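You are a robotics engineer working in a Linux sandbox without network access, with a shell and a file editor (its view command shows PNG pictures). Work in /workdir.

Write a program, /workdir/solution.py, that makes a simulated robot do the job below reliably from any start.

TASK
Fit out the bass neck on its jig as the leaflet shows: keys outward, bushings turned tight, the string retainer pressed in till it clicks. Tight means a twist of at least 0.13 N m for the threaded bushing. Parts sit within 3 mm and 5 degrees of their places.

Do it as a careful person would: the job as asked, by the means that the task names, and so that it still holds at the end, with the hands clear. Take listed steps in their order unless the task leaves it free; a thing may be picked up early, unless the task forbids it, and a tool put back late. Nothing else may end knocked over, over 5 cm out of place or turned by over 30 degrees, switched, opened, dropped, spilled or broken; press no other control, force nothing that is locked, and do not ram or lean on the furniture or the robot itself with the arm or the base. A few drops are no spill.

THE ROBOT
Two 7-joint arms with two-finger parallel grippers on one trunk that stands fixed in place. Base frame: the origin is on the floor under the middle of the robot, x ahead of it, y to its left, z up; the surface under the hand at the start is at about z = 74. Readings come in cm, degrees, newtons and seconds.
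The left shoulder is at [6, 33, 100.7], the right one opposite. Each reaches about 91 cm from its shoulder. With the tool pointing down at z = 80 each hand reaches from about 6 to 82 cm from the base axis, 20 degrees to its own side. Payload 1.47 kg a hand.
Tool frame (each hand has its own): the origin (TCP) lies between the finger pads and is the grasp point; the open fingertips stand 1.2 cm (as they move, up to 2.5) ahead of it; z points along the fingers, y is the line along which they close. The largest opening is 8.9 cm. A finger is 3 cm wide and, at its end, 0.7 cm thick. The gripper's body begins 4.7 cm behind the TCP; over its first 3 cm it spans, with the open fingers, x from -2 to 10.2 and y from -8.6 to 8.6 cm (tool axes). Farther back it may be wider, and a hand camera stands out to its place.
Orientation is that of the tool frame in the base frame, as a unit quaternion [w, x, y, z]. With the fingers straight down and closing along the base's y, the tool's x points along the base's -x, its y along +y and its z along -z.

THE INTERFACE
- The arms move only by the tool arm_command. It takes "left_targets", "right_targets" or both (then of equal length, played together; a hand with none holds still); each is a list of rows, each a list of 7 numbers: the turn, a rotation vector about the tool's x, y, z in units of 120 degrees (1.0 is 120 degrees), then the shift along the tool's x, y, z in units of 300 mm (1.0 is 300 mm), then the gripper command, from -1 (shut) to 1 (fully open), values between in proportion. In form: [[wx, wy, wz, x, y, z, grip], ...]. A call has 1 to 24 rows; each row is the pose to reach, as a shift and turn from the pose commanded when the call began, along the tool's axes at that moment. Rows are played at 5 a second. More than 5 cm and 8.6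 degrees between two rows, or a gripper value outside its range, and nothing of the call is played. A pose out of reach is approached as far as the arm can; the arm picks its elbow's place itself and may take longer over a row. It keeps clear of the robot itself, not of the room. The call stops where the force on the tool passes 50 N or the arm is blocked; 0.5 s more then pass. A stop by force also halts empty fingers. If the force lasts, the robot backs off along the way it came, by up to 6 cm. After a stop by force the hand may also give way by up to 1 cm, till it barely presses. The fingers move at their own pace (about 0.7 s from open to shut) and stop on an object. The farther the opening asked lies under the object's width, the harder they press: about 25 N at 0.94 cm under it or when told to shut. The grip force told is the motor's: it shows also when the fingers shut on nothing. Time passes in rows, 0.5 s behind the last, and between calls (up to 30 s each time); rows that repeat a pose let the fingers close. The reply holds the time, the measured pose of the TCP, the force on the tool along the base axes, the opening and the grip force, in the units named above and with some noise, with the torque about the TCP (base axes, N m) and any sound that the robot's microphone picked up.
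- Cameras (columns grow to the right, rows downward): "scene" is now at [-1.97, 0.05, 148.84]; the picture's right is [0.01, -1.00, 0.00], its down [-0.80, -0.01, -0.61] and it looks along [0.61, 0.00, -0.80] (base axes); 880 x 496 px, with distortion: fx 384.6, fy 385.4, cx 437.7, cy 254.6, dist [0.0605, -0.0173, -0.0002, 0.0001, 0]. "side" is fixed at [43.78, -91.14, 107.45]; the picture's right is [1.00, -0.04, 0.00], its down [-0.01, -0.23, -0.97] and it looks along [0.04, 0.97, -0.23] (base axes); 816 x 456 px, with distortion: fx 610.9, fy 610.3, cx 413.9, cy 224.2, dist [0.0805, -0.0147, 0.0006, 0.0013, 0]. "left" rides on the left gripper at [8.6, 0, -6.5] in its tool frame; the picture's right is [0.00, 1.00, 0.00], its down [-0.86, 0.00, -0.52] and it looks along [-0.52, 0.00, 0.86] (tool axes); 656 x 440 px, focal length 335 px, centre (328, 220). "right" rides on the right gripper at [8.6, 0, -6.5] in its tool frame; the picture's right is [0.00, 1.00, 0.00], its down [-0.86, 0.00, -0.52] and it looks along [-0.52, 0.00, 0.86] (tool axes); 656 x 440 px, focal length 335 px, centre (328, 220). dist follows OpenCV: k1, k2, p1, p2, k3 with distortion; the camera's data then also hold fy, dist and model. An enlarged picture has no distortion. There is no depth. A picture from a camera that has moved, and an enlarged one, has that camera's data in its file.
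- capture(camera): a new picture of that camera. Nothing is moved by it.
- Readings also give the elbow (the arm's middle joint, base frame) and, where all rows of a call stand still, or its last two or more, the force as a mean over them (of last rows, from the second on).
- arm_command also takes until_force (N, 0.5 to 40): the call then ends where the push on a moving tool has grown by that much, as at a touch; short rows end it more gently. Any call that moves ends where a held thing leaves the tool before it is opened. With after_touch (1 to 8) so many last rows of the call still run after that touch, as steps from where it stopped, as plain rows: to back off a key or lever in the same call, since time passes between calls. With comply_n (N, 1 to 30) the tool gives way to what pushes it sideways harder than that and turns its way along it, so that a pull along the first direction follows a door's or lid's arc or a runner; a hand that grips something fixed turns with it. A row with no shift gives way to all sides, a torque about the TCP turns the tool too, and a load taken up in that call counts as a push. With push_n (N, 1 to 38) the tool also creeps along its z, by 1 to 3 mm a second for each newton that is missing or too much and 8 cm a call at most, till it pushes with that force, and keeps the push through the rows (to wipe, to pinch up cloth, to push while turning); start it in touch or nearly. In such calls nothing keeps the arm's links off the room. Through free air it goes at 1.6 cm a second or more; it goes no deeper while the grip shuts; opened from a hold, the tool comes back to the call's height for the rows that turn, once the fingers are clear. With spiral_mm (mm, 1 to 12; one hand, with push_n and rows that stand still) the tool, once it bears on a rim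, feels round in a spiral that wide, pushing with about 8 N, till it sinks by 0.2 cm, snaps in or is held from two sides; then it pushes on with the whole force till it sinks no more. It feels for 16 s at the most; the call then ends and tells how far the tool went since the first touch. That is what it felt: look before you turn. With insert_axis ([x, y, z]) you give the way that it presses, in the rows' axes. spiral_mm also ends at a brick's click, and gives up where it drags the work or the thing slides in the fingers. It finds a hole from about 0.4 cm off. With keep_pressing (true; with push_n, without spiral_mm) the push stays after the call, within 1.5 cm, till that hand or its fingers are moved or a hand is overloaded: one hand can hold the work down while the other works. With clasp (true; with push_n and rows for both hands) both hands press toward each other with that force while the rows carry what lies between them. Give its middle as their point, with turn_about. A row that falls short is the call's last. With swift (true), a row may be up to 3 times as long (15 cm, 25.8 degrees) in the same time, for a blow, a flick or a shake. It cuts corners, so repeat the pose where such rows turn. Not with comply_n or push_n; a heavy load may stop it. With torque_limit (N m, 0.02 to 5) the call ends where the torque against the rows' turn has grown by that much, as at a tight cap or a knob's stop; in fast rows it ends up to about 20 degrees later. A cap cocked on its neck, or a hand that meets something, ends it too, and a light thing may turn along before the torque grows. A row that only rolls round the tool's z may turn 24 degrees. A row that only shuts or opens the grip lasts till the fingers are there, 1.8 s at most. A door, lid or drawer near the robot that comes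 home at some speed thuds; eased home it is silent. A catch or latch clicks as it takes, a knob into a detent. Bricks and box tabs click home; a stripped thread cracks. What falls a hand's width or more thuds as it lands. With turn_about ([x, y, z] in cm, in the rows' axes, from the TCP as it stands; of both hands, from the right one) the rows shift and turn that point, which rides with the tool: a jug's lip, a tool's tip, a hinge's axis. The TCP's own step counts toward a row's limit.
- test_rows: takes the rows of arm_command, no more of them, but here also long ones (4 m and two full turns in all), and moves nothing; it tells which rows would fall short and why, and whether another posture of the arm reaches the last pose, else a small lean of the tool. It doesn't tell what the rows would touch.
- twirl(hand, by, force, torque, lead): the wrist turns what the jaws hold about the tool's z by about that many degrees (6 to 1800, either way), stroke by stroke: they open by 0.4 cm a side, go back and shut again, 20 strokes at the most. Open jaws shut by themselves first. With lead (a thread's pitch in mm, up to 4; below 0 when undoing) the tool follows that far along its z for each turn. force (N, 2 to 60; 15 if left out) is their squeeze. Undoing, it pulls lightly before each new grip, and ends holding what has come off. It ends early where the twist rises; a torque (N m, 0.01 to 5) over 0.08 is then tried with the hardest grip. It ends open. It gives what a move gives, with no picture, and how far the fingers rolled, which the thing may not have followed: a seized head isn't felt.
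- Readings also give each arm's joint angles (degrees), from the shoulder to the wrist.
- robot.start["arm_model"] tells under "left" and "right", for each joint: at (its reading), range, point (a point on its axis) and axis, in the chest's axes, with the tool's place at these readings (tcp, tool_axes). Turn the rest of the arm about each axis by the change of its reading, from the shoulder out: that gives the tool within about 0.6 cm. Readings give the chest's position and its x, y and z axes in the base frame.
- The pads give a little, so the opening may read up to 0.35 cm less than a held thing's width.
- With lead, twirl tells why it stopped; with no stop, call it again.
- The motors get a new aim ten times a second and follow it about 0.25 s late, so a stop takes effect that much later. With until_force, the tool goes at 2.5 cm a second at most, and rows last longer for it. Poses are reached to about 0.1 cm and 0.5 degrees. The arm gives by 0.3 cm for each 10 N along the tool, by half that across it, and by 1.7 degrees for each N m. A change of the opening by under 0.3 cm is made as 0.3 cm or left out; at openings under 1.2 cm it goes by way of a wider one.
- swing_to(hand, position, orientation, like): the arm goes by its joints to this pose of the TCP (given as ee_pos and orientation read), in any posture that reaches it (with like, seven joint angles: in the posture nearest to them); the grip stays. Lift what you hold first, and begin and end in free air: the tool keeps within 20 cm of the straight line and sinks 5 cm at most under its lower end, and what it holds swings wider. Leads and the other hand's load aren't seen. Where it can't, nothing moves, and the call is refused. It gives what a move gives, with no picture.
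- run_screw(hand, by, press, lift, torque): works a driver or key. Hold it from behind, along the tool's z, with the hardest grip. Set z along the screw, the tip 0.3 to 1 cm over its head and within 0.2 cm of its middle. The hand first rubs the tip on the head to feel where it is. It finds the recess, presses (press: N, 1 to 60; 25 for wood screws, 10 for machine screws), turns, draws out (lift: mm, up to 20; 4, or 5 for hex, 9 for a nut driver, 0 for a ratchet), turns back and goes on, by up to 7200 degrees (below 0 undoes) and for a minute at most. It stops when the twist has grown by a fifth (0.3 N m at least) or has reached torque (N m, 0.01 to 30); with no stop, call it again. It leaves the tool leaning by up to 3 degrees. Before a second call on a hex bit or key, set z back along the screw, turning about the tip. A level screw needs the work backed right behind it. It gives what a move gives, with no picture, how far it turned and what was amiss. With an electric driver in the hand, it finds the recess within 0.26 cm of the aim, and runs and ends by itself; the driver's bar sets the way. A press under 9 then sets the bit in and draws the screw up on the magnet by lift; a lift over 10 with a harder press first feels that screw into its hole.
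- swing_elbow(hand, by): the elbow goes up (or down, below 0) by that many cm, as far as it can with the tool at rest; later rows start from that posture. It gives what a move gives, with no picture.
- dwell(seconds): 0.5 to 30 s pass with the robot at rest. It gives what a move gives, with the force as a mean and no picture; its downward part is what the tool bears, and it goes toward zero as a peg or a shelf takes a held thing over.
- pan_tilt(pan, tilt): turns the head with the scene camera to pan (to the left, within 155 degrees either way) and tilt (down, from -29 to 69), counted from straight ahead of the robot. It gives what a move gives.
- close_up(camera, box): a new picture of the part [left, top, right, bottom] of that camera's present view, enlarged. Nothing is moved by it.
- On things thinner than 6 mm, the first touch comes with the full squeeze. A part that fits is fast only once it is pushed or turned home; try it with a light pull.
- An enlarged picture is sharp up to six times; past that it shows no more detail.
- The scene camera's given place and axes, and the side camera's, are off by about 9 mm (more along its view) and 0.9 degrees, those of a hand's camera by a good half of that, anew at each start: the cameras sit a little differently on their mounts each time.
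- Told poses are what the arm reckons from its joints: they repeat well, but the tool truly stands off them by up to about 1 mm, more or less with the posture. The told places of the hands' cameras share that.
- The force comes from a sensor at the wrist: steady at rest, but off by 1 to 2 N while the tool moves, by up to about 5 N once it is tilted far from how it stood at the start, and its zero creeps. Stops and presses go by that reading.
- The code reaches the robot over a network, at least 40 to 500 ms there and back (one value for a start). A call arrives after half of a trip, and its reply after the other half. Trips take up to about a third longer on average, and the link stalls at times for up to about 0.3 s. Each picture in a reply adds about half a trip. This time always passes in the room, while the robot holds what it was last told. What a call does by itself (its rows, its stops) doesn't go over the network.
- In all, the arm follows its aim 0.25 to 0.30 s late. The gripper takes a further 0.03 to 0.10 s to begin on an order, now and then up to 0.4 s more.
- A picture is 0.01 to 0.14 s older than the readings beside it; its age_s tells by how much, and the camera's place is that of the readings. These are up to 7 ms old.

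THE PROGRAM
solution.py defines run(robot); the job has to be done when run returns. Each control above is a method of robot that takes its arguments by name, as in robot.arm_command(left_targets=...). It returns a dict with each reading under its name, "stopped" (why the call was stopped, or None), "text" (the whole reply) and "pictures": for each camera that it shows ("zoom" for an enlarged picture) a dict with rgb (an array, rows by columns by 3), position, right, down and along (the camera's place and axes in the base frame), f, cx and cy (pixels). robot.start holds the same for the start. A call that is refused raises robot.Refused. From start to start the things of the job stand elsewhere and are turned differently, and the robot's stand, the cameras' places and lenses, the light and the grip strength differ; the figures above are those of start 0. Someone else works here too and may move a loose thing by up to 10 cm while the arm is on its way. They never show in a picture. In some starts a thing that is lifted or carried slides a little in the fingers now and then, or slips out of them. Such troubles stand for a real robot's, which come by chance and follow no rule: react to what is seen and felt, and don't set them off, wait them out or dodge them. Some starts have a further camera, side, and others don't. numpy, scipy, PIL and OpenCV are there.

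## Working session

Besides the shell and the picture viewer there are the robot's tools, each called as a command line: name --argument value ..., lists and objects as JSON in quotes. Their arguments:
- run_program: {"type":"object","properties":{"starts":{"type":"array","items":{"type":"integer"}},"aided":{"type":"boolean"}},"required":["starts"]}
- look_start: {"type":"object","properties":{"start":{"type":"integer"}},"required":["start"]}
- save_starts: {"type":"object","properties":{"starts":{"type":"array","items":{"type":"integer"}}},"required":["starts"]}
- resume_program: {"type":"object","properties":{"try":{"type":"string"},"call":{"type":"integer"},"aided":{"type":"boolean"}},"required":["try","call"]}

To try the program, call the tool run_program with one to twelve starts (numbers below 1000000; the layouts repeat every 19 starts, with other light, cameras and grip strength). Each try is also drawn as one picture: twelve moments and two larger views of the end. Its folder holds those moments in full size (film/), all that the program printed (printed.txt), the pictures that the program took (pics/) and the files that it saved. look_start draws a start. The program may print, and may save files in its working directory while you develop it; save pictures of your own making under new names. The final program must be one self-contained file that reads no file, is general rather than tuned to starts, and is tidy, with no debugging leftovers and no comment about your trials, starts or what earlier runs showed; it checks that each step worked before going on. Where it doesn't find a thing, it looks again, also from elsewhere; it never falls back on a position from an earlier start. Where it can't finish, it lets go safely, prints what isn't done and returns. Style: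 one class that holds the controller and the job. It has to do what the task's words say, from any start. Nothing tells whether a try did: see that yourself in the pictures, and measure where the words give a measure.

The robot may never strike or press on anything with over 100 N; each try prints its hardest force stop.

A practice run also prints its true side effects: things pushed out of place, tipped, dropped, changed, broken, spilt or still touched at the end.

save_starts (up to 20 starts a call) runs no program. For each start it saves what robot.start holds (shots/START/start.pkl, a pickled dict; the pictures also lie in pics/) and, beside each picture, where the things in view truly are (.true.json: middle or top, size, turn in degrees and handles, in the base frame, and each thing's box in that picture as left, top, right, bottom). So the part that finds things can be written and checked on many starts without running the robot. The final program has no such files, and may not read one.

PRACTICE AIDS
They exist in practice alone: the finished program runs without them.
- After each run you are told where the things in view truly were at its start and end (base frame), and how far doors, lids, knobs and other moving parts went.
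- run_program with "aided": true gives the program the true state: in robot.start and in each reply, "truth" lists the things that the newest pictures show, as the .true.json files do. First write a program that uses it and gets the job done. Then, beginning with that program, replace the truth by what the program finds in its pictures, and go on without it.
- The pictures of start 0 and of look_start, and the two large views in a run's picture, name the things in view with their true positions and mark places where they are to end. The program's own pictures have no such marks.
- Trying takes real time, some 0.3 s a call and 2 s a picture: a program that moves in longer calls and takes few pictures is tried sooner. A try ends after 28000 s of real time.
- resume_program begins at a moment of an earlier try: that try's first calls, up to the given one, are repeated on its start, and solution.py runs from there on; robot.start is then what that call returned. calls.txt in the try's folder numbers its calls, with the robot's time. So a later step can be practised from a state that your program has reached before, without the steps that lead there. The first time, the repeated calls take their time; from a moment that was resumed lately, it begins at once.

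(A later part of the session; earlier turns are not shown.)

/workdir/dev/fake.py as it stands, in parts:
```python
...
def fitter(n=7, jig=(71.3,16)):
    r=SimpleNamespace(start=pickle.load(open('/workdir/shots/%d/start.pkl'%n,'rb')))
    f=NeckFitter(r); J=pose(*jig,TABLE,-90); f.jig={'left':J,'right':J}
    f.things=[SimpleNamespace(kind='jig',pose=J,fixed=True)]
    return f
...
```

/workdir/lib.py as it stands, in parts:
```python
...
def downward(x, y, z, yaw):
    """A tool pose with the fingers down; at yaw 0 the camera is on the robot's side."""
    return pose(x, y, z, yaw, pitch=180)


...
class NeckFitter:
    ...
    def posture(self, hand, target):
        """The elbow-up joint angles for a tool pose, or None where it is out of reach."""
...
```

```bash
cd /workdir && cat src/f_handling.py
```

```text
    # -------------------------------------------------------------------------- planning

    def obstacles(self, *left_out):
        """Points on all known things, and on a fence round the work area that stands for the rest."""
        (left, near, _), (right, far, _) = WORK_AREA
        rails = [np.linspace(a, b, 60) for z in (3, 6, 9) for a, b in (
            ((left - 5, near, z), (left - 5, far, z)), ((right + 5, near, z), (right + 5, far, z)),
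            ((left, far + z / 2, z), (right, far + z / 2, z)))]
        return np.vstack([apply(self.jig["left"], np.vstack(rails)),
                          *(points_of(thing) for thing in self.things if not any(thing is each for each in left_out))])

    def wrist_roll(self, hand, tool):
        """The last joint's angle at a pose; None unless the hand also reaches the free air above it."""
        for target in (at_height(tool, TABLE + FREE_AIR), tool):
            joints = self.posture(hand, target)
            if joints is None or abs(joints[6]) > 150:
                return None
        return joints[6]

    def choose_grasp(self, hands, thing, uses, goals=(), frame=None):
        """The best grasp with which a hand can take the thing and bring it to one of the goals, if any.

        The thing lies at the frame if one is given. The grasp names its hand and its goal; it is
        None where there is no way. A grasp that has failed counts for less, and is left out after twice.
        """
        frame = thing.pose if frame is None else frame
        obstacles = self.obstacles(thing)
        floor = TABLE + max(0, frame[2, 3] - settled(thing.kind, frame)[2, 3])
        options = [(grasp.cost + slant(frame @ grasp.hold), grasp) for grasp in GRASPS[thing.kind] if grasp.use in uses]
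        best, least = None, np.inf
        for cost, grasp in sorted(options, key=lambda option: option[0]):
            if cost >= least:
                break
            tool = frame @ grasp.hold
            ends = [goal for goal in goals or [frame] if slant(goal @ grasp.hold) < np.inf]
            room = clearance(tool, grasp.opening, obstacles, floor) if ends else 0
            if room < 0.08:
                continue
            if "move" in uses:
                ends = [goal for goal in ends if clearance(goal @ grasp.hold, grasp.opening, obstacles, TABLE) > 0.08]
            for rank, hand in enumerate(hands):
                failures = sum(hand == other and norm(between(tool, each) * [1, 1, 1, 0.05, 0.05, 0.05]) < 1
                               for other, each in self.tried)
                extra = rank / 2 + 4 * max(0, 0.6 - room) + (1.5 * failures if failures < 2 else np.inf)
                first = self.wrist_roll(hand, tool) if ends and cost + extra < least else None
                for goal in [] if first is None else ends:
                    last = self.wrist_roll(hand, goal @ grasp.hold)
                    total = np.inf if last is None else cost + extra + abs(last - first) / 150 + abs(last) / 500
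                    if total < least:
                        best, least = SimpleNamespace(**vars(grasp), hand=hand, goal=goal, total=total), total
        return best

    def free_places(self, thing):
        """Groups of poses on the open bench where the thing could rest; the best first."""
        obstacles = KDTree(np.r_[self.obstacles(thing), seated_heads(self.jig["left"])][:, :2])
        if thing.kind == "neck":
            places = [self.jig["left"] @ pose(along, across) for across in (13, 15, -13, 17) for along in (0, 4, 8, -4)]
            return [[place] for place in places
                    if obstacles.query(apply(place, SHAPES["neck"].points)[:, :2])[0].min() > 0.6]
        places = [self.on_jig(along, across)[:2] for along in range(0, 30, 2) for across in (-15, -13, -11, -9, 9, 11)]
        needed = 7 if thing.kind == "head" else 4.5
        places.sort(key=lambda place: abs(place[1] - 2) / 30 + place[0] / 60 - min(obstacles.query(place)[0], needed))
        spins = [pose(yaw=spin) for spin in range(0, 360, LOOSE[thing.kind].symmetry)]
        restings = [max((resting @ spin for spin in spins), key=lambda each: each[2, :3] @ thing.pose[2, :3])
                    for resting in LOOSE[thing.kind].restings]
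        restings.append(settled(thing.kind, moved(thing.pose, *-thing.pose[:3, 3])))
        return [[pose(*place, 0, turn) @ resting for turn in range(0, 360, 45)]
                for resting in restings for place in places[:6:2]]

    def direct_grasp(self, thing, goals, frame=None):
        """A grasp to fit the thing at one of the goals or, where it is overturned, to hand it over."""
        frame = thing.pose if frame is None else frame
        if tilt_of(frame) > 45:
            return self.choose_grasp(["right"], thing, ["give"], frame=frame)
        return self.choose_grasp(HANDS if thing.kind == "neck" else ["left"], thing, ["fit"], goals, frame)

    def moving_grasp(self, thing, goals):
        """A grasp to set the thing down in the open, where a direct grasp can follow."""
        for group in self.free_places(thing):
            places = [place for place in group if self.direct_grasp(thing, goals, place)]
            grasp = places and self.choose_grasp(HANDS, thing, ["fit", "give", "move"], places)
            if grasp:
                grasp.use = "move"
                return grasp
        self.tried.clear()
        raise RuntimeError(f"neither hand can get at the {thing.kind}")

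    def dragging_grasp(self, neck, goals):
        """A way to draw one end of the neck nearer, so that it turns about the other end and can be gripped."""
        jig, obstacles = KDTree(points_of(self.fitted["jig"])[:, :2]), self.obstacles(neck)
        ranked = []
        for use, pivot, sense in (("drag heel", 0, 1), ("drag headstock", CRADLE, -1)):
            for turn in np.arange(2, 22, 2) * sense * np.sign(neck.pose[1, 0]):
                place = neck.pose @ pose(pivot, 0, 0, turn) @ pose(-pivot)
                points = apply(place, SHAPES["neck"].points)
                if jig.query(points[:, :2])[0].min() < 1.2 or norm(way_out(points, obstacles)) > 1:
                    break
                grasp = self.direct_grasp(neck, goals, place)
                ranked.append((grasp.total if grasp else points[:, 0].mean(), use, place))
        for _, use, place in sorted(ranked, key=lambda each: each[0]):
            if grasp := self.choose_grasp(HANDS, neck, [use], [place]):
                return grasp
        self.tried.clear()
        raise RuntimeError("the neck is out of reach")

    # -------------------------------------------------------------------------- handling

    def take(self, thing, plan):
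        """Look at a thing, grip it as the plan then says and lift it clear. Returns the grasp."""
        self.inspect(plan().hand, thing)
        grasp, others = plan(), self.screens(thing)
        hand, tool = grasp.hand, thing.pose @ grasp.hold
        self.tried.append((hand, tool))
        self.opening[hand] = grasp.opening
        self.travel(hand, moved(tool, z=4))
        view = self.look(hand, apply(tool, [0, 0, 2]), LOOSE[thing.kind].span)
        fit = refine([view], thing.kind, thing.pose, (0.3, 0.3, 0, 0, 0, 3), 0.25, others)
        if fit.support < 0.45:
            raise RuntimeError(f"the {thing.kind} has moved")
        thing.pose = fit.pose
        if not self.move(hand, thing.pose @ grasp.hold, until_force=5):
            raise RuntimeError(f"the fingers met something over the {thing.kind}")
        self.grip(hand, 0)
        shift = way_out(points_of(thing), self.obstacles(thing)) if on_table(thing) else np.zeros(2)
        origin = [moved(thing.pose, *shift)] if on_table(thing) else []
        self.held[hand] = SimpleNamespace(thing=thing, width=grasp.width, pose=inv(grasp.hold), origin=origin)
        self.check_hold(hand)
        start = self.aim[hand]
        sideways = [moved(start, z=0.15), moved(start, *shift, 0.15)] if shift.any() else []
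        self.move(hand, *sideways, moved(start, *shift, 1.2), pace=1)
        self.check_hold(hand)
        self.tried.pop()
        return grasp

    def check_hold(self, hand):
        held = self.held[hand]
        held.thing.pose = self.last_held = self.tool(hand) @ held.pose
        if not -0.3 < self.width(hand) - held.width < 0.25:
            raise RuntimeError(f"the {held.thing.kind} is not properly in the fingers")

    def sight_held(self, hand):
        """Measure how the held thing sits in the fingers. Returns the view."""
        self.check_hold(hand)
        held = self.held[hand]
        kind = held.thing.kind
        view = self.look(hand, apply(self.tool(hand), [1, 0, 2.5]), LOOSE[kind].span)
        pads = view.tool @ pose(z=2)
        fit = refine([view], kind, view.tool @ held.pose, (0.1, 0.1, 0, 0, 0, 2), 0.15, axes=pads)
        slides = [(0, 0)] if fit.support > 0.7 else product((0, -0.7, 0.7), (0, 0.5, 1, 1.5))
        starts = [view.tool @ moved(held.pose, x, 0, z) for x, z in slides]
        slid = best_fit([view], kind, starts, (0.4, 0.1, 0.4, 2, 8, 8), 0.4, axes=pads)
        if slid.support > fit.support + 0.08 and slid.evidence > fit.evidence:
            fit = slid
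        if fit.support < 0.5:
            raise RuntimeError(f"the {kind} has slipped in the fingers")
        held.pose, held.thing.pose = inv(view.tool) @ fit.pose, fit.pose
        return view

    def carry(self, hand, goal):
        """Bring the held thing to a pose, just high enough to clear what lies on the way."""
        held, start = self.held[hand], self.aim[hand]
        target = goal @ inv(held.pose)
        joints, now = self.posture(hand, target), self.state[hand + "_joint angles"]
        if joints is None:
            raise RuntimeError(f"the {hand} hand cannot bring the {held.thing.kind} to its place")
        turn = SIDE[hand] * (joints[6] - now[6] - joints[0] + now[0])
        turn += wrap(yaw_of(target) - yaw_of(start) - turn)
        shift, lean = target[:3, 3] - start[:3, 3], between(start, pose(yaw=-turn) @ target)[3:]
        count = int(np.ceil(max(norm(shift) / 2.5, (abs(turn) + norm(lean)) / 7, 1)))
        path = []
        for share in np.arange(count + 1) / count:
            frame = pose(yaw=share * turn) @ start @ step([0, 0, 0, *share * lean])
            path.append(moved(frame, *(start[:3, 3] + share * shift - frame[:3, 3])))
        load = np.r_[apply(held.pose, SHAPES[held.thing.kind].points), box_corners(hand_boxes(held.width))]
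        obstacles = self.obstacles(held.thing)
        margin = 2.8 if held.thing.kind == "neck" else 0.8
        lifts = [headroom(apply(frame, load), obstacles, margin) for frame in path]
        lifts = [max(lift - 1.5 * max(0, abs(i - k) - 1) for k, lift in enumerate(lifts)) for i in range(len(path))]
        arrived = self.move(hand, *(moved(frame, z=lift) for frame, lift in zip(path, lifts)), target, pace=3)
        self.check_hold(hand)
        if not arrived:
            raise RuntimeError(f"the {held.thing.kind} met something on its way")

    def lower(self, hand, goal, start, force=4):
        """Lower the held thing from a height over its goal till it touches. Returns its height then."""
        held = self.held[hand]
        target = goal @ inv(held.pose)
        self.move(hand, moved(target, z=start), pace=1.5)
        self.move(hand, moved(target, z=-0.4), pace=0.25, until_force=force)
        self.check_hold(hand)
        return held.thing.pose[2, 3] - goal[2, 3]

    def release(self, hand, spare=1.0):
        """Open the fingers a little. Returns the thing."""
        held = self.held.pop(hand)
        held.thing.pose = self.tool(hand) @ held.pose
        self.grip(hand, self.width(hand) + spare)
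        return held.thing

    def put_down(self, hand, place):
        self.carry(hand, moved(place, z=1.8))
        self.lower(hand, place, 1.5)
        self.release(hand).pose = place
        self.rise(hand)

    def insert(self, hand, goal, rim, entered, force=4, base=None):
        """Put the held thing into its seat, trying round about while it lands on the rim.

        Rim and entered are the thing's heights over the seat when it lies on the rim and when it is
        surely in. The seat's pose is corrected by the sight of the base that bears it, and returned.
        """
        for offset in [(0, 0), (0, 0), *circle(0.05, count=6), *circle(0.1, count=8)]:
            view, seat = self.sight_held(hand), goal
            if base:
                fit = refine([view], base.kind, base.pose, (0.1, 0.1, 0, 0, 0, 0.2), 0.15, self.screens(base))
                seat = fit.pose @ inv(base.pose) @ goal
            height = self.lower(hand, moved(seat, *offset), rim + 0.3, force)
            if height < entered:
                return seat
            self.move(hand, moved(self.aim[hand], z=max(0.5, rim + 0.7 - height)), pace=1)
        raise RuntimeError(f"the {self.held[hand].thing.kind} did not go in")

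    def press(self, point, force):
        """Press on a point with the shut left fingertips. Returns how far over the point they stay."""
        tool = downward(*point, 180) @ pose(z=-tip_ahead(0))
        if apart(self.aim["left"], tool) > 3:
            self.travel("left", at_height(tool, TABLE + FREE_AIR))
        self.move("left", at_height(self.aim["left"], max(self.aim["left"][2, 3], tool[2, 3] + 2.5)))
        self.grip("left", 0)
        self.move("left", moved(tool, z=2.5), moved(tool, z=1.0))
        self.send("left", [moved(tool, z=z) for z in np.linspace(1.0, -0.2 - GIVE * force, 24)], until_force=force)
        height = self.tool("left")[2, 3] - tool[2, 3]
        self.move("left", moved(tool, z=3))
        return height

    def move_into_the_open(self, thing, goals=()):
        grasp = self.take(thing, partial(self.moving_grasp, thing, goals))
        self.put_down(grasp.hand, grasp.goal)

    def clear_away(self, kind, frames, *kept):
        """Move the small loose things into the open that are in the way of a thing at these poses."""
        space = KDTree(np.vstack([apply(frame, SHAPES[kind].points) for frame in frames])[:, :2])
        for thing in self.things:
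            small = thing.kind in GRASPS and thing.kind != "neck"
            loose = not (thing.fixed or any(thing is each for each in kept))
            if small and loose and space.query(points_of(thing)[:, :2])[0].min() < 1:
                self.move_into_the_open(thing)

    def drag_nearer(self, neck, goals):
        """Press the shut fingertips on a neck that lies too far off to be gripped, and draw it in."""
        self.inspect("left", neck)
        grasp = self.dragging_grasp(neck, goals)
        change = between(neck.pose, grasp.goal)
        places = [neck.pose @ step(share * change) for share in np.linspace(0, 1, 17)]
        self.clear_away("neck", places)
        tools = [place @ grasp.hold for place in places]
        self.opening[grasp.hand] = 0
        self.travel(grasp.hand, moved(tools[0], z=1))
        stroke = [tools[0], moved(tools[0], z=-0.8), *(moved(tool, z=-1.5) for tool in tools), moved(tools[-1], z=2)]
        if self.send(grasp.hand, stroke, until_force=35)["stopped"]:
            raise RuntimeError("the neck could not be drawn nearer")
        self.rise(grasp.hand)
        neck.pose = grasp.goal

    def fetch(self, thing, goals):
        """Get a loose thing into a hand that can bring it to one of the goals. Returns the hand and that goal."""
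        for _ in range(4):
            grasp = self.take(thing, lambda: self.direct_grasp(thing, goals) or self.moving_grasp(thing, goals))
            if grasp.use == "fit":
                return grasp.hand, grasp.goal
            if grasp.use == "give":
                self.hand_over()
                hold = inv(self.held["left"].pose)
                return "left", min(goals, key=lambda goal: abs(wrap(yaw_of(goal @ hold) - 175)))
            self.put_down(grasp.hand, grasp.goal)
        raise RuntimeError(f"neither hand can get at the {thing.kind}")

    def hand_over(self):
        """Pass an overturned thing from the right hand to the left hand, which takes it by its top."""
        held = self.held["right"]
        thing, turn = held.thing, angle(-held.pose[:3, 2], [0, 0, 1])
        place = np.clip(self.jig["left"][0, 3] - 10, 45, 56), 0, TABLE + np.interp(turn, [90, 180], [9, 20])
        giving = downward(*place, 90) @ pose(pitch=-turn / 2) @ pose(*-held.pose[:3, 3])
        self.carry("right", giving @ held.pose)
        facing = giving @ pose(0, 0, 0, 180, -turn)
        grasp = min((each for each in GRASPS[thing.kind] if each.use == "fit"),
                    key=lambda each: norm(between(facing, thing.pose @ each.hold)[3:]))
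        self.grip("left", grasp.width + 1.8)
        self.swing("left", thing.pose @ grasp.hold @ pose(0, 3, -7))
        views = [self.look("left", thing.pose[:3, 3], LOOSE[thing.kind].span)]
        self.move("left", thing.pose @ grasp.hold @ pose(z=-2.5))
        views.append(self.look("left", thing.pose[:3, 3], LOOSE[thing.kind].span))
        self.check_hold("right")
        fingers = [(self.tool("right"), [box_planes(*box) for box in hand_boxes(held.width)], 0.08)]
        starts = [thing.pose, *(moved(thing.pose, *giving[:3, 2] * slide) for slide in (0.3, 0.6))]
        fit = best_fit(views, thing.kind, starts, (0.3, 0.3, 0.3, 4, 4, 4), 0.4, fingers)
        if fit.support < 0.5 or not self.move("left", fit.pose @ grasp.hold, until_force=4):
            raise RuntimeError(f"the {thing.kind} could not be handed over")
        self.grip("left", 0)
        self.held["left"] = SimpleNamespace(thing=thing, width=grasp.width, pose=inv(grasp.hold), origin=[])
        self.check_hold("left")
        self.release("right", 2)
        self.move("right", self.aim["right"] @ pose(z=-6))
        self.park("right")
        self.sight_held("left")

    def let_go(self):
        """Put down whatever the hands still hold, and raise them."""
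        if len(self.held) == 2:
            self.release("left", 2)
            self.move("left", self.aim["left"] @ pose(z=-6))
        for hand, held in list(self.held.items()):
            held.width = self.width(hand)
            if held.width > 0.2:
                with suppress(RuntimeError):
                    self.park(OTHER[hand])
                    for place in held.origin + sum(self.free_places(held.thing), []):
                        tool = place @ inv(held.pose)
                        if slant(tool) < np.inf and self.wrist_roll(hand, tool) is not None:
                            self.put_down(hand, place)
                            break
            if hand in self.held:
                self.release(hand)
        for hand in HANDS:
            self.rise(hand)
```

```bash
cd /workdir && cat dev/log.py dev/fake.py dev/x_drag.py dev/t_drag.py; cat lg
```

```text
# ---- dev hooks
import pickle, time, os, sys, traceback
np.set_printoptions(precision=2, suppress=True, linewidth=200)
DEV = SimpleNamespace(n=0, pic=0, f=None, truth={})
_call, _refine, _look = NeckFitter.call, refine, NeckFitter.look
def call(self, control, **a):
    DEV.f = self; DEV.n += 1
    r = _call(self, control, **a)
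    for t in r.get('truth', []): DEV.truth[(t['name'], tuple(t['centre']))] = t
    if control in ('capture', 'close_up'): return r
    h = a.get('hand') or ('left' if 'left_targets' in a else 'right')
    T = self.tool(h)
    o = {k: v for k, v in a.items() if k not in ('left_targets', 'right_targets', 'hand', 'position', 'orientation', 'like')}
    import sys
    who = '<'.join(sys._getframe(i).f_code.co_name for i in (2, 3, 4) if sys._getframe(i - 1).f_code.co_name != 'run' and sys._getframe(i).f_code.co_name not in ('send','w')) if True else ''
    print('#%d %.0fs %s %s %s n=%d' % (DEV.n, r['time'], who, control[:5], h[0], len(a.get(h + '_targets', []))), o or '', T[:3, 3], 'yaw %.1f tilt %.1f w %.2f' % (yaw_of(T), angle(T[:3, 2], [0, 0, -1]), r[h + '_width']), 'F', r[h + '_contact_force'],
          'q', np.round(r[h + '_joint angles']).astype(int).tolist(), 'M', r[h + '_wrist_torque'], (r['stopped'] or '').replace('the force on the tool changed by as much as was asked','TOUCH').split('; the commanded pose')[0])
    extra = [l for l in r['text'].split('\n') if not l.startswith(('time', 'left_', 'right_', 'chest', 'head pan', 'truth')) and len(l) < 500 and l.strip() and l.strip() != str(r['stopped']).strip()]
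    ks = [k for k in r if not k.startswith(('left_', 'right_', 'left joints', 'right joints', 'stopped in', 'stops so far')) and k not in ('time', 'stopped', 'text', 'pictures', 'truth', 'chest position', 'chest axes', 'head pan, tilt')]
    if ks: print('    ', {k: r[k] for k in ks})
    return r
def look(self, hand, point=None, span=None):
    v = _look(self, hand, point, span); DEV.pic += 1; v.n = DEV.n
    d = dict(vars(v)); del d['soft']; pickle.dump(d, open('v%03d.pkl' % DEV.n, 'wb'))
    return v
def note(tag, who, views, kind, frame, fit, spread, reach, others, axes):
    T = fit.pose
    d = between(frame, T) if axes is None else np.r_[(inv(axes) @ T)[:3, 3] - (inv(axes) @ frame)[:3, 3], axes[:3, :3].T @ frame[:3, :3] @ between(frame, T)[3:]]
    print('  ', tag, who, kind, [v.n for v in views], 'sup %.2f ev %.0f' % (fit.support, fit.evidence), T[:3, 3], 'yaw %.1f tilt %.0f' % (yaw_of(T), tilt_of(T)), 'd', d)
    pickle.dump(dict(who=who, kind=kind, frame=frame, T=T, spread=spread, reach=reach, others=others, axes=axes, views=[v.n for v in views]), open('f%03d_%s_%d.pkl' % (DEV.n, kind, len([f for f in os.listdir('.') if f.startswith('f%03d_' % DEV.n)])), 'wb'))
def refine(views, kind, frame, spread=ON_TABLE, reach=0.3, others=(), axes=None, sway=0.0):
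    fit = _refine(views, kind, frame, spread, reach, others, axes, sway)
    who = sys._getframe(1).f_code.co_name
    if who not in ('<genexpr>', '<listcomp>'): note('fit', who, views, kind, frame, fit, spread, reach, others, axes)
    return fit
NeckFitter.call, NeckFitter.look = call, look
_best = best_fit
def best_fit(views, kind, starts, spread, reach, others=(), axes=None, sway=0.0):
    fit = _best(views, kind, starts, spread, reach, others, axes, sway)
    note('best', sys._getframe(1).f_code.co_name, views, kind, starts[0], fit, spread, reach, others, axes)
    return fit
_take, _sight = NeckFitter.take, NeckFitter.sight_held
def take(self, thing, plan):
    def p():
        t = time.time(); g = plan(); T = thing.pose @ g.hold
        print('   plan', thing.kind, g.use, g.hand, 'w %.1f o %.1f' % (g.width, g.opening), 'lean %.0f roll %.0f' % (angle(T[:3, 2], [0, 0, -1]), np.degrees(np.arcsin(T[2, 1]))), 'to', g.goal[:3, 3], 'tilt %.0f' % tilt_of(g.goal), '%.1fs' % (time.time() - t)); return g
    return _take(self, thing, p)
def sight_held(self, hand):
    before = self.held[hand].pose; v = _sight(self, hand); after = self.held[hand].pose; d = after[:3, 3] - before[:3, 3]; r = before[:3, :3] @ between(before, after)[3:]
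    if norm(d) > .2 or norm(r) > 2: print('   SLID', d, r)
    return v
NeckFitter.take, NeckFitter.sight_held = take, sight_held
def dump(f):
    pickle.dump(dict(mount=f.mount, jig=f.jig, things=f.things, held=f.held, opening=f.opening, fitted=f.fitted, surveyed=f.surveyed, last_held=f.last_held), open('state%03d.pkl' % DEV.n, 'wb'))
def wrapm(name):
    fn = getattr(NeckFitter, name, None)
    if fn is None: return
    def w(self, *a, **k):
        dump(self); print('==', name, a, 'call', DEV.n)
        out = fn(self, *a, **k)
        if name == 'survey': print('   things', [(t.kind, t.pose[:2, 3].round(1).tolist(), round(yaw_of(t.pose))) for t in self.things if not t.fixed])
        if name == 'find_jig': print('   jig', [(J[:2, 3], round(float(yaw_of(J)), 2), between(CAMERA_MOUNT, self.mount[h])) for h, J in self.jig.items()])
        return out
    setattr(NeckFitter, name, w)
for _n in ('find_jig', 'survey', 'fit_head', 'fit_neck', 'start_bushing', 'tighten_bushing', 'fit_nut', 'fit_retainer'): wrapm(_n)
def wrapr(name):
    fn = getattr(NeckFitter, name)
    def w(self, *a, **k):
        out = fn(self, *a, **k); print('   ->', name, np.round(out, 3)); return out
    setattr(NeckFitter, name, w)
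for _n in ('press', 'lower'): wrapr(_n)
_run = run
def run(robot):
    import sys, io
    real = sys.stdout; sys.stdout = open('log.txt', 'w', buffering=1); t = time.time()
    try: (globals().get('dev_run') or _run)(robot)
    except Exception: traceback.print_exc(file=sys.stdout)
    finally: sys.stdout.close(); sys.stdout = real
    L = open('log.txt').read().split('\n')
    print('real %.0fs' % (time.time() - t), '|'.join(l[:90] for l in L if l and not l.startswith(('#', '  ', '==', 'Traceb')))[-400:])
def restore(robot, path):
    f = NeckFitter(robot); s = pickle.load(open(path, 'rb')); vars(f).update(s); DEV.n = int(path[-7:-4]); return f
from data import *
def fitter(n=7, jig=(71.3,16)):
    r=SimpleNamespace(start=pickle.load(open('/workdir/shots/%d/start.pkl'%n,'rb')))
    f=NeckFitter(r); J=pose(*jig,TABLE,-90); f.jig={'left':J,'right':J}
    f.things=[SimpleNamespace(kind='jig',pose=J,fixed=True)]
    return f
def add_heads(f):
    f.things+=[SimpleNamespace(kind='head',pose=f.jig['left']@head_seat(*p),fixed=True) for p in POSTS]
def dev_run(robot):
    f = NeckFitter(robot)
    N = pose(86.3, -5.7, TABLE, -82) @ pose(-18.25)
    def touch(N, along, lean, w): return N @ downward(along, 0, 2.17, -90) @ pose(pitch=lean) @ pose(1.5, 0, -tip_ahead(w))
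    def show():
        r = f.call('capture', camera='scene')
        for t in r['truth']:
            if t['name'] == 'bass neck':
                print('   NECK', t['centre'], t['yaw']); return pose(*t['centre'][:2], TABLE, t['yaw']) @ pose(-18.25)
    for along, lean, force, w in ((25, 45, 5, 8.88), (25, 45, 12, 8.88), (25, 45, 22, 8.88), (25, 40, 12, 0)):
        T = touch(N, along, lean, w); f.opening['right'] = w
        print('==', along, lean, force, w, f.posture('right', T))
        f.travel('right', moved(T, z=1.5))
        f.move('right', moved(T, z=-1.0), pace=0.15, until_force=force)
        z = f.aim['right']
        print('   height', z[2, 3] - T[2, 3])
        A = moved(z, z=-0.022 * force)
        f.move('right', A)
        for k in (0.7, 1.4, 2.1):
            f.move('right', moved(A, -k), pace=0.35)
        f.move('right', moved(f.aim['right'], z=3))
        f.park('right')
        N = show()
from fake import *
f=fitter(); add_heads(f); f.fitted['jig']=f.things[0]
goals=[f.jig['left']@pose(z=NECK_SEAT)]
for (x,y,yaw) in ((86.3,-5.7,-82),(86.3,-5.7,-90),(87,-5.7,98),(86,0,85)):
    neck=SimpleNamespace(kind='neck',pose=pose(x,y,TABLE,yaw)@pose(-18.25),fixed=False); f.things.append(neck)
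    t=time.time(); print(f.choose_grasp(HANDS,neck,['fit','move']) is not None,time.time()-t)
    try:
        g=f.dragging_grasp(neck,goals); T=neck.pose@g.hold
        print(g.hand,neck.pose[:3,3],'->',g.goal[:3,3],yaw_of(g.goal),'tool',T[:3,3],angle(T[:3,2],[0,0,-1]),f.posture(g.hand,T),time.time()-t)
        d=f.direct_grasp(neck,goals,g.goal); T=g.goal@d.hold
        print('  then',d.hand,d.total,d.hold[:3,3],angle(T[:3,2],[0,0,-1]),np.degrees(np.arcsin(T[2,1])),f.posture(d.hand,T))
    except RuntimeError as e: print(e,time.time()-t)
    f.things.pop()
#!/bin/sh
# lg RUN[:start] [from-pattern] : compact log
R=$(echo $1 | cut -d: -f1); S=$(echo $1: | cut -d: -f2); [ -z "$S" ] && S='*'
cat /workdir/runs/$(printf %03d $R)_start$S/log.txt | sed -n "/${2:-.}/,\$p" | grep -v "swing<travel\|swing<park\|<rise\|genexpr\|move<travel" | sed 's/ arm_c//; s/ q \[.*\] M \[[^]]*\]//; s/stopped in row \([0-9]*\) ([a-z]* hand): /r\1 /; s/until_force/uf/; s/  */ /g; s/-0\. /0 /g; s/ 0\. / 0 /g' | cut -c1-${3:-200}
```

```bash
cd /workdir/dev && cat data.py t_reach.py && python3 -c "
from fake import *
f=fitter()
m=f.robot.start['arm_model']['right']
print(np.array(m['range'])); print(np.array(m['point'])); print(m['at'])
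for x in np.arange(74,86,0.5):
    T=downward(x,-21,77,90)
    import lib
    print(x,f.posture('right',T))
"
```

```text
import sys; sys.path.insert(0,'/workdir')
from lib import *
import pickle,time,glob,os
np.set_printoptions(precision=2,suppress=True,linewidth=200)
def mk(v):
    v=SimpleNamespace(**v); v.soft=cv2.GaussianBlur(np.sqrt(v.rgb.astype(np.float32)), (0, 0), 0.9); return v
def load(f):
    d=pickle.load(open(f,'rb')); d['V']={k:mk(v) for k,v in d['V'].items()}; return d
def tile(ims,f,cols=3,w=656):
    ims=[cv2.resize(i,(w,int(w*i.shape[0]/i.shape[1])),interpolation=cv2.INTER_AREA) for i in ims]
    h=max(i.shape[0] for i in ims); ims=[np.pad(i,((0,h-i.shape[0]),(0,0),(0,0))) for i in ims]
    while len(ims)%cols: ims.append(0*ims[0])
    cv2.imwrite(f,np.vstack([np.hstack(ims[i:i+cols]) for i in range(0,len(ims),cols)])[...,::-1])
def draw(v,kind,T,im=None,others=(),col=(255,0,0),r=10):
    im=v.rgb.copy() if im is None else im; sh=SHAPES[kind]
    s=outline_from(sh,apply(inv(T),v.camera[:3,3])); s[s]=in_sight(v,apply(T,sh.points[s]),others)
    for p in project(v,apply(inv(v.camera)@T,sh.points[s])): cv2.circle(im,(int(p[0]*16),int(p[1]*16)),r,col,-1,cv2.LINE_AA,4)
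    return im
NAMES={'machine head':'head','threaded bushing':'bushing','bone nut':'nut','string retainer':'retainer','bass neck':'neck','bushing board':'board'}
def true_pose(t):
    k=NAMES[t['name']]; x,y,z=t['centre']; T=pose(x,y,t['foot_top_z'][0],t['yaw'])
    if k=='head': T=T@pose(0,2.15)
    if k=='neck': T=T@pose(-18.25)
    if k=='retainer': T=pose(x,y,z,t['yaw'])
    return k,T
def full(f):
    d=load(f); c=pickle.load(open(f.replace('data','cal'),'rb'))
    for v in d['V'].values(): v.camera=v.tool@(c['ml'] if v.hand=='left' else c['mr'])
    d['J']=c['J']; d['true']=[true_pose(t) for t in d['T'] if t['name'] in NAMES]
    return d
from fake import *
import lib
f=fitter()
print(f.robot.start['arm_model']['right']['range'])
def ok(hand,T,lim):
    return f.wrist_roll(hand,T) is not None
for yaw in (-82,-90,-96):
  for y in (-5,-9):
    out=[]
    for roll in (0,6,12,16):
        best=(0,)
        for turn in (0,180):
          for lean in (15,30,40,50,60):
            for sr in (1,-1):
              for sl in (1,-1):
                g=pinches('fit',(0,0,.25),4.8,[turn],[lean*sl],[roll*sr])[0]
                x=max(best[0],74)
                while f.posture('right',pose(x+.25,y,TABLE,yaw)@g.hold) is not None: x+=.25; best=(x,turn,lean*sl,roll*sr)
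        out.append(best)
    print(yaw,y,out,flush=True)
[[-175.  175.]
 [-116.  118.]
 [-175.  175.]
 [  -3.  181.]
 [-175.  175.]
 [ -95.  178.]
 [-175.  175.]]
[[  6.   -33.     0.  ]
 [  6.   -33.     0.  ]
 [  0.82 -42.13  27.36]
 [  4.73 -39.09  29.11]
 [ 31.61 -16.83  33.04]
 [ 31.61 -16.83  33.04]
 [ 37.32 -11.81  23.34]]
[60.44, -20.98, -21.26, 115.94, -7.48, 83.75, -138.75]
74.0 [  9.98  58.47   0.    60.6    0.01  60.92 100.  ]
74.5 [ 9.91 60.03  0.   57.76  0.01 62.21 99.93]
75.0 [ 9.84 61.71  0.   54.69  0.01 63.6  99.86]
75.5 [ 9.77 63.55  0.   51.31  0.01 65.13 99.79]
76.0 [ 9.7  65.63  0.   47.5   0.01 66.86 99.72]
76.5 [ 9.63 68.04  0.   43.09  0.01 68.87 99.65]
77.0 [ 9.57 70.94  0.   37.74  0.01 71.28 99.58]
77.5 None
78.0 None
78.5 None
79.0 None
79.5 None
80.0 None
80.5 None
81.0 None
81.5 None
82.0 None
82.5 None
83.0 None
83.5 None
84.0 None
84.5 None
85.0 None
85.5 None
```

```bash
cd /workdir && ./lg 20:7 "== fit_neck" 220 | head -90
```

```text
== fit_neck () call 135
 best inspect neck [138, 141] sup 0.86 ev 176 [83.89 12.41 74. ] yaw -82.2 tilt 0 d [ 0.01 0.18 0 0. 0 -1.24]
#146 295s drag_nearer<fit_neck r n=20 {'uf': 35} [ 79.98 -12.38 80.86] yaw 173.5 tilt 30.1 w 0.00 F [-0.1, 0.5, -0.5] 
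 fit check_seated head [150, 152] sup 0.81 ev 59 [68.77 18.56 75.2 ] yaw -89.7 tilt 0 d [-0.03 0.01 0 0.05 -0.26 0.29]
 fit check_seated head [150, 152] sup 0.83 ev 64 [73.73 18.49 75.19] yaw 90.3 tilt 0 d [-0.03 0.03 -0.01 -0.07 0.48 0.28]
 fit check_seated head [150, 152] sup 0.85 ev 69 [68.75 13.53 75.18] yaw -89.5 tilt 0 d [ 0 -0.01 -0.02 -0.04 0.15 0.5 ]
 fit check_seated head [150, 152] sup 0.85 ev 74 [73.76 13.5 75.16] yaw 89.9 tilt 0 d [-0.02 0 -0.04 -0.09 -0.1 -0.11]
 plan neck fit right w 4.8 o 6.8 lean 32 roll 10 to [71.26 16.03 76.6 ] tilt 0 0.5s
 best inspect neck [156, 160] sup 0.82 ev 160 [84.69 12.38 74. ] yaw -96.6 tilt 0 d [-0.06 0.79 0 0 0. -0.32]
 plan neck fit right w 4.8 o 6.8 lean 41 roll 9 to [71.26 16.03 76.6 ] tilt 0 0.5s
 fit take neck [164] sup 0.91 ev 100 [84.72 12.4 74. ] yaw -96.6 tilt 0 d [-0.02 0.03 0 0. 0 -0.08]
#165 335s move<take r n=2 {'uf': 5} [82.08 -6.19 77.28] yaw -104.6 tilt 41.3 w 6.79 F [-0.2, 0.4, -0.3] 
#166 337s grip<take r n=2 [82.05 -6.2 77.37] yaw -104.1 tilt 41.3 w 5.05 F [-0.1, 0.6, 1.7] 
neck: the neck is not properly in the fingers
#167 338s move<carry r n=4 [82.07 -6.18 79.04] yaw -103.8 tilt 41.0 w 4.84 F [1.3, -0.1, -3.7] 
#168 340s move<lower r n=2 [82.13 -6.17 78.78] yaw -103.8 tilt 41.2 w 4.84 F [2.3, -0.1, -3.9] 
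#169 342s move<lower r n=9 {'uf': 4} [82.15 -6.12 77.65] yaw -103.7 tilt 41.2 w 4.84 F [2.3, 0.1, -3.2] r8 TOUCH
 -> lower 0.267
#170 343s grip<release r n=2 [82.11 -6.12 77.65] yaw -104.7 tilt 41.5 w 5.89 F [-0.1, -0.1, -0.5] 
== fit_neck () call 171
== survey () call 171
 things [('neck', [86.3, 12.0], -102), ('board', [58.5, -22.7], 90), ('bushing', [63.6, -9.6], 30), ('bushing', [53.1, -26.1], 30), ('bushing', [60.3, 6.0], 0), ('bushing', [59.7, -15.6], 30), ('nut', [64.4, -22.5], 70),
 fit check_seated head [186, 188] sup 0.82 ev 61 [68.78 18.53 75.22] yaw -89.8 tilt 0 d [0 0.02 0.02 -0.08 -0.27 0.16]
 fit check_seated head [186, 188] sup 0.83 ev 64 [73.73 18.47 75.23] yaw 90.3 tilt 1 d [-0.06 0.02 0.03 0.23 0.45 0.27]
 fit check_seated head [186, 188] sup 0.81 ev 61 [68.75 13.48 75.21] yaw -89.8 tilt 0 d [ 0.05 -0.01 0.01 -0.09 -0.1 0.17]
 fit check_seated head [186, 188] sup 0.87 ev 79 [73.76 13.48 75.19] yaw 90.0 tilt 0 d [-0.05 0 -0.01 -0.16 0 -0.01]
 plan neck fit right w 4.8 o 6.8 lean 40 roll 5 to [71.26 16.03 76.6 ] tilt 0 0.8s
 best inspect neck [192, 196] sup 0.84 ev 171 [86.26 12.1 74. ] yaw -102.1 tilt 0 d [-0.06 -0.09 0 0. 0 -0.05]
 plan neck fit right w 4.8 o 6.8 lean 40 roll 5 to [71.26 16.03 76.6 ] tilt 0 0.9s
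 fit take neck [200] sup 0.91 ev 102 [86.35 12.19 74. ] yaw -102.1 tilt 0 d [-0.11 0.07 0 0. 0 -0.08]
#201 422s move<take r n=2 {'uf': 5} [81.89 -7.59 77.1 ] yaw -106.0 tilt 40.6 w 6.79 F [-0.1, 0.0, -0.7] 
#202 424s grip<take r n=2 [81.9 -7.63 77.13] yaw -105.5 tilt 40.7 w 4.99 F [2.8, 0.2, -0.5] 
#203 426s move<take r n=3 [81.84 -7.64 78.12] yaw -105.2 tilt 40.4 w 4.96 F [1.8, -0.8, -4.8] 
 fit sight_held neck [204] sup 0.77 ev 41 [86.21 12.18 75.14] yaw -102.2 tilt 1 d [ 0.07 0.14 0 0 0 1.13]
 best sight_held neck [204] sup 0.96 ev 66 [86.27 12.21 75.82] yaw -102.1 tilt 3 d [ 0.54 0.26 -0.48 -1.97 2.36 -0.51]
 SLID [ 0.54 0.26 -0.48] [-1.97 2.36 -0.51]
#205 428s move<carry r n=10 [73.84 -4.81 87.16] yaw -96.9 tilt 38.7 w 0.00 F [-0.6, 0.2, -0.7] r7 the held thing left the tool
neck: the neck is not properly in the fingers
#206 429s grip<release r n=2 [73.86 -4.81 87.16] yaw -96.8 tilt 38.6 w 0.99 F [0.1, 0.2, -0.6] 
== fit_neck () call 206
== survey () call 206
 best inspect neck [231, 233] sup 0.42 ev -35 [67.66 13.79 78.3 ] yaw -74.6 tilt 0 d [0.12 0.04 0 0. 0 0.41]
 fit inspect neck [231, 233, 235] sup 0.44 ev -44 [67.8 13.86 78.3 ] yaw -73.5 tilt 0 d [-0.03 0.16 0 0. 0 1.08]
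 best fit_anyhow neck [231, 233, 235] sup 0.86 ev 262 [67.79 14.06 77.83] yaw -73.3 tilt 5 d [ 0.24 0.16 -0.47 1.82 5.13 -1.24]
 best fit_anyhow neck [231, 233, 235] sup 0.87 ev 268 [67.79 14.06 77.83] yaw -73.3 tilt 5 d [-0.6 -0.01 0 -0.02 -0.01 0.01]
 things [('board', [58.5, -22.7], 90), ('bushing', [63.6, -9.6], 30), ('bushing', [53.1, -26.1], 30), ('bushing', [60.3, 6.0], 0), ('bushing', [59.7, -15.6], 50), ('nut', [64.4, -22.5], 70), ('retainer', [55.8, -6.0], 0)
neck: neither hand can get at the neck
== fit_neck () call 235
== survey () call 235
 best inspect neck [259, 261] sup 0.49 ev -5 [67.68 14.06 78.3 ] yaw -73.4 tilt 0 d [-0.14 0.13 0 0. 0 1.55]
 fit inspect neck [259, 261, 263] sup 0.41 ev -63 [67.7 14.03 78.3 ] yaw -73.3 tilt 0 d [0.03 0.02 0 0. 0 0.15]
 best fit_anyhow neck [259, 261, 263] sup 0.86 ev 266 [67.74 14.05 77.84] yaw -73.3 tilt 5 d [ 0.24 0.11 -0.46 1.81 5.16 -1.23]
 best fit_anyhow neck [259, 261, 263] sup 0.86 ev 267 [67.74 14.05 77.84] yaw -73.3 tilt 5 d [-0.6 0 0 -0.01 0 0 ]
 things [('board', [58.5, -22.7], 90), ('bushing', [63.6, -9.6], 30), ('bushing', [53.1, -26.1], 20), ('bushing', [60.3, 6.0], 0), ('bushing', [59.8, -15.6], 30), ('nut', [64.4, -22.5], 70), ('retainer', [55.8, -6.0], 0)
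neck: neither hand can get at the neck
== fit_neck () call 263
== survey () call 263
 best inspect neck [287, 289] sup 0.46 ev -15 [67.67 14.04 78.3 ] yaw -73.4 tilt 0 d [-0.12 0.12 0 0. 0 1.57]
 fit inspect neck [287, 289, 291] sup 0.43 ev -50 [67.66 14.02 78.3 ] yaw -73.3 tilt 0 d [ 0.01 -0.02 0 0. 0 0.13]
 best fit_anyhow neck [287, 289, 291] sup 0.88 ev 275 [67.77 14.07 77.84] yaw -73.3 tilt 5 d [ 0.23 0.14 -0.46 1.78 5.15 -1.2 ]
 best fit_anyhow neck [287, 289, 291] sup 0.88 ev 277 [67.77 14.07 77.84] yaw -73.3 tilt 5 d [-0.6 0 0 0 0. 0 ]
 things [('board', [58.5, -22.7], 90), ('bushing', [63.6, -9.6], 30), ('bushing', [53.1, -26.1], 20), ('bushing', [60.3, 6.0], 0), ('bushing', [59.7, -15.6], 50), ('nut', [64.4, -22.5], 70), ('retainer', [55.8, -6.0], 0)
neck: neither hand can get at the neck
== fit_neck () call 291
== survey () call 291
 best inspect neck [315, 317] sup 0.41 ev -40 [67.64 13.96 78.3 ] yaw -74.6 tilt 0 d [-0.06 0.07 0 0. 0 0.39]
 fit inspect neck [315, 317, 319] sup 0.41 ev -65 [67.74 14.04 78.3 ] yaw -73.4 tilt 0 d [-0.05 0.12 0 0. 0 1.25]
 best fit_anyhow neck [315, 317, 319] sup 0.88 ev 276 [67.77 14.08 77.82] yaw -73.3 tilt 5 d [ 0.22 0.14 -0.48 1.82 5.09 -1.23]
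 best fit_anyhow neck [315, 317, 319] sup 0.87 ev 275 [67.76 14.07 77.82] yaw -73.3 tilt 5 d [-0.6 -0.01 0 -0.02 -0.01 0.01]
 things [('board', [58.5, -22.7], 90), ('bushing', [63.6, -9.6], 30), ('bushing', [53.1, -26.1], 20), ('bushing', [60.3, 6.0], 0), ('bushing', [59.8, -15.6], 30), ('nut', [64.4, -22.5], 70), ('retainer', [55.8, -6.0], 0)
neck: neither hand can get at the neck
== fit_neck () call 319
== survey () call 319
 best inspect neck [343, 345] sup 0.36 ev -59 [67.66 13.84 78.3 ] yaw -74.7 tilt 0 d [0.06 0.05 0 0. 0 0.34]
 fit inspect neck [343, 345, 347] sup 0.44 ev -41 [67.8 13.87 78.3 ] yaw -73.4 tilt 0 d [0.01 0.15 0 0. 0 1.21]
 best fit_anyhow neck [343, 345, 347] sup 0.88 ev 277 [67.78 14.08 77.83] yaw -73.3 tilt 5 d [ 0.22 0.16 -0.47 1.79 5.12 -1.21]
 best fit_anyhow neck [343, 345, 347] sup 0.88 ev 279 [67.77 14.07 77.83] yaw -73.3 tilt 5 d [-0.59 -0.01 0 -0.01 -0.01 0.01]
 things [('board', [58.5, -22.7], 90), ('bushing', [63.6, -9.6], 30), ('bushing', [53.1, -26.1], 20), ('bushing', [60.3, 6.0], 0), ('bushing', [59.8, -15.6], 30), ('nut', [64.4, -22.5], 70), ('retainer', [55.8, -6.0], 0)
neck: neither hand can get at the neck
== fit_neck () call 347
== survey () call 347
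 best inspect neck [371, 373] sup 0.39 ev -44 [67.62 13.94 78.3 ] yaw -74.5 tilt 0 d [-0.04 0.05 0 0. 0 0.49]
 fit inspect neck [371, 373, 375] sup 0.41 ev -63 [67.68 14.02 78.3 ] yaw -73.3 tilt 0 d [-0.06 0.08 0 0. 0 1.18]
 best fit_anyhow neck [371, 373, 375] sup 0.87 ev 272 [67.81 14.07 77.83] yaw -73.3 tilt 5 d [ 0.24 0.18 -0.47 1.77 5.15 -1.21]
 best fit_anyhow neck [371, 373, 375] sup 0.88 ev 275 [67.81 14.06 77.83] yaw -73.3 tilt 5 d [-0.6 0 0 0.01 0 0 ]
 things [('board', [58.5, -22.7], 90), ('bushing', [63.6, -9.6], 30), ('bushing', [53.1, -26.1], 20), ('bushing', [60.3, 6.0], 0), ('bushing', [59.7, -15.6], 30), ('nut', [64.4, -22.5], 70), ('retainer', [55.8, -6.0], 0)
neck: neither hand can get at the neck
== fit_neck () call 375
== survey () call 375
 best inspect neck [399, 401] sup 0.41 ev -36 [67.66 13.8 78.3 ] yaw -74.6 tilt 0 d [0.11 0.04 0 0. 0 0.37]
```

```bash
cd /workdir && for f in runs/01[4-7]_start*/log.txt runs/020_start*/log.txt; do n=$(grep -c "left the tool" $f); s=$(grep -c "SLID" $f); echo "$f drops $n slid $s: $(grep -A1 'left the tool' $f | grep -v '^--' | sed 's/ q \[.*\] M \[[^]]*\]//; s/arm_c//; s/stopped in row//; s/the held thing left the tool//' | cut -c1-110 | tr '\n' '|')"; done
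```

```text
runs/014_start1/log.txt drops 3 slid 0: #77 177s move<carry  l n=24  [49.17 13.51 81.23] yaw 138.8 tilt 0.1 w 0.00 F [-0.2, -0.1, 0.1]  9 (left hand):|head 1: the head met something on its way|#101 239s move<carry  l n=23  [56.18 13.48 81.32] yaw 48.4 tilt 0.1 w 0.00 F [-0.1, -0.6, 0.3]  17 (left hand)|head 1: the head met something on its way|#154 363s move<carry  l n=24  [56.14  7.49 81.29] yaw 42.1 tilt 0.1 w 0.00 F [-0.1, 0.0, 0.4]  23 (left hand):|head 3: the head met something on its way|
runs/014_start2/log.txt drops 0 slid 0: 
runs/014_start3/log.txt drops 0 slid 0: 
runs/014_start4/log.txt drops 0 slid 0: 
runs/015_start10/log.txt drops 0 slid 0: 
runs/015_start2/log.txt drops 0 slid 0: 
runs/015_start4/log.txt drops 0 slid 0: 
runs/015_start5/log.txt drops 0 slid 0: 
runs/015_start6/log.txt drops 0 slid 0: 
runs/015_start7/log.txt drops 0 slid 0: 
runs/015_start8/log.txt drops 0 slid 0: 
runs/015_start9/log.txt drops 1 slid 0: #314 1070s move<rise  r n=4  [ 41.76 -12.63  87.92] yaw 89.8 tilt 0.5 w 0.00 F [-0.2, 0.0, 0.1]  4 (right hand|#315 1072s swing<hand_over<fit_retainer swing r n=0  [45.06 -3.08 89.74] yaw 89.8 tilt 45.0 w 0.00 F [0.3, 0.6|
runs/016_start10/log.txt drops 0 slid 3: 
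runs/016_start2/log.txt drops 0 slid 2: 
runs/016_start4/log.txt drops 0 slid 0: 
runs/016_start8/log.txt drops 2 slid 4: #130 259s move<carry  l n=21  [34.57 23.19 83.48] yaw 43.6 tilt 20.1 w 0.00 F [0.2, 0.6, 0.3]  13 (left hand):|head 3: the head is not properly in the fingers|#278 684s move<carry  l n=13  [31.32 10.44 80.59] yaw 147.2 tilt 0.3 w 0.00 F [0.0, 0.9, 0.1]  4 (left hand): |bushing 2: the bushing is not properly in the fingers|
runs/017_start11/log.txt drops 0 slid 5: 
runs/017_start12/log.txt drops 0 slid 6: 
runs/017_start13/log.txt drops 0 slid 4: 
runs/017_start14/log.txt drops 0 slid 4: 
runs/017_start15/log.txt drops 1 slid 3: #105 207s move<carry  l n=16  [47.6  18.95 85.03] yaw 149.1 tilt 0.3 w 0.00 F [-0.4, 0.4, -0.1]  9 (left hand)|head 4: the head is not properly in the fingers|
runs/017_start16/log.txt drops 0 slid 6: 
runs/017_start17/log.txt drops 0 slid 1: 
runs/017_start18/log.txt drops 0 slid 0: 
runs/020_start1/log.txt drops 0 slid 1: 
runs/020_start17/log.txt drops 0 slid 1: 
runs/020_start4/log.txt drops 0 slid 1: 
runs/020_start6/log.txt drops 0 slid 2: 
runs/020_start7/log.txt drops 1 slid 1: #205 428s move<carry  r n=10  [73.84 -4.81 87.16] yaw -96.9 tilt 38.7 w 0.00 F [-0.6, 0.2, -0.7]  7 (right han|neck: the neck is not properly in the fingers|
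```

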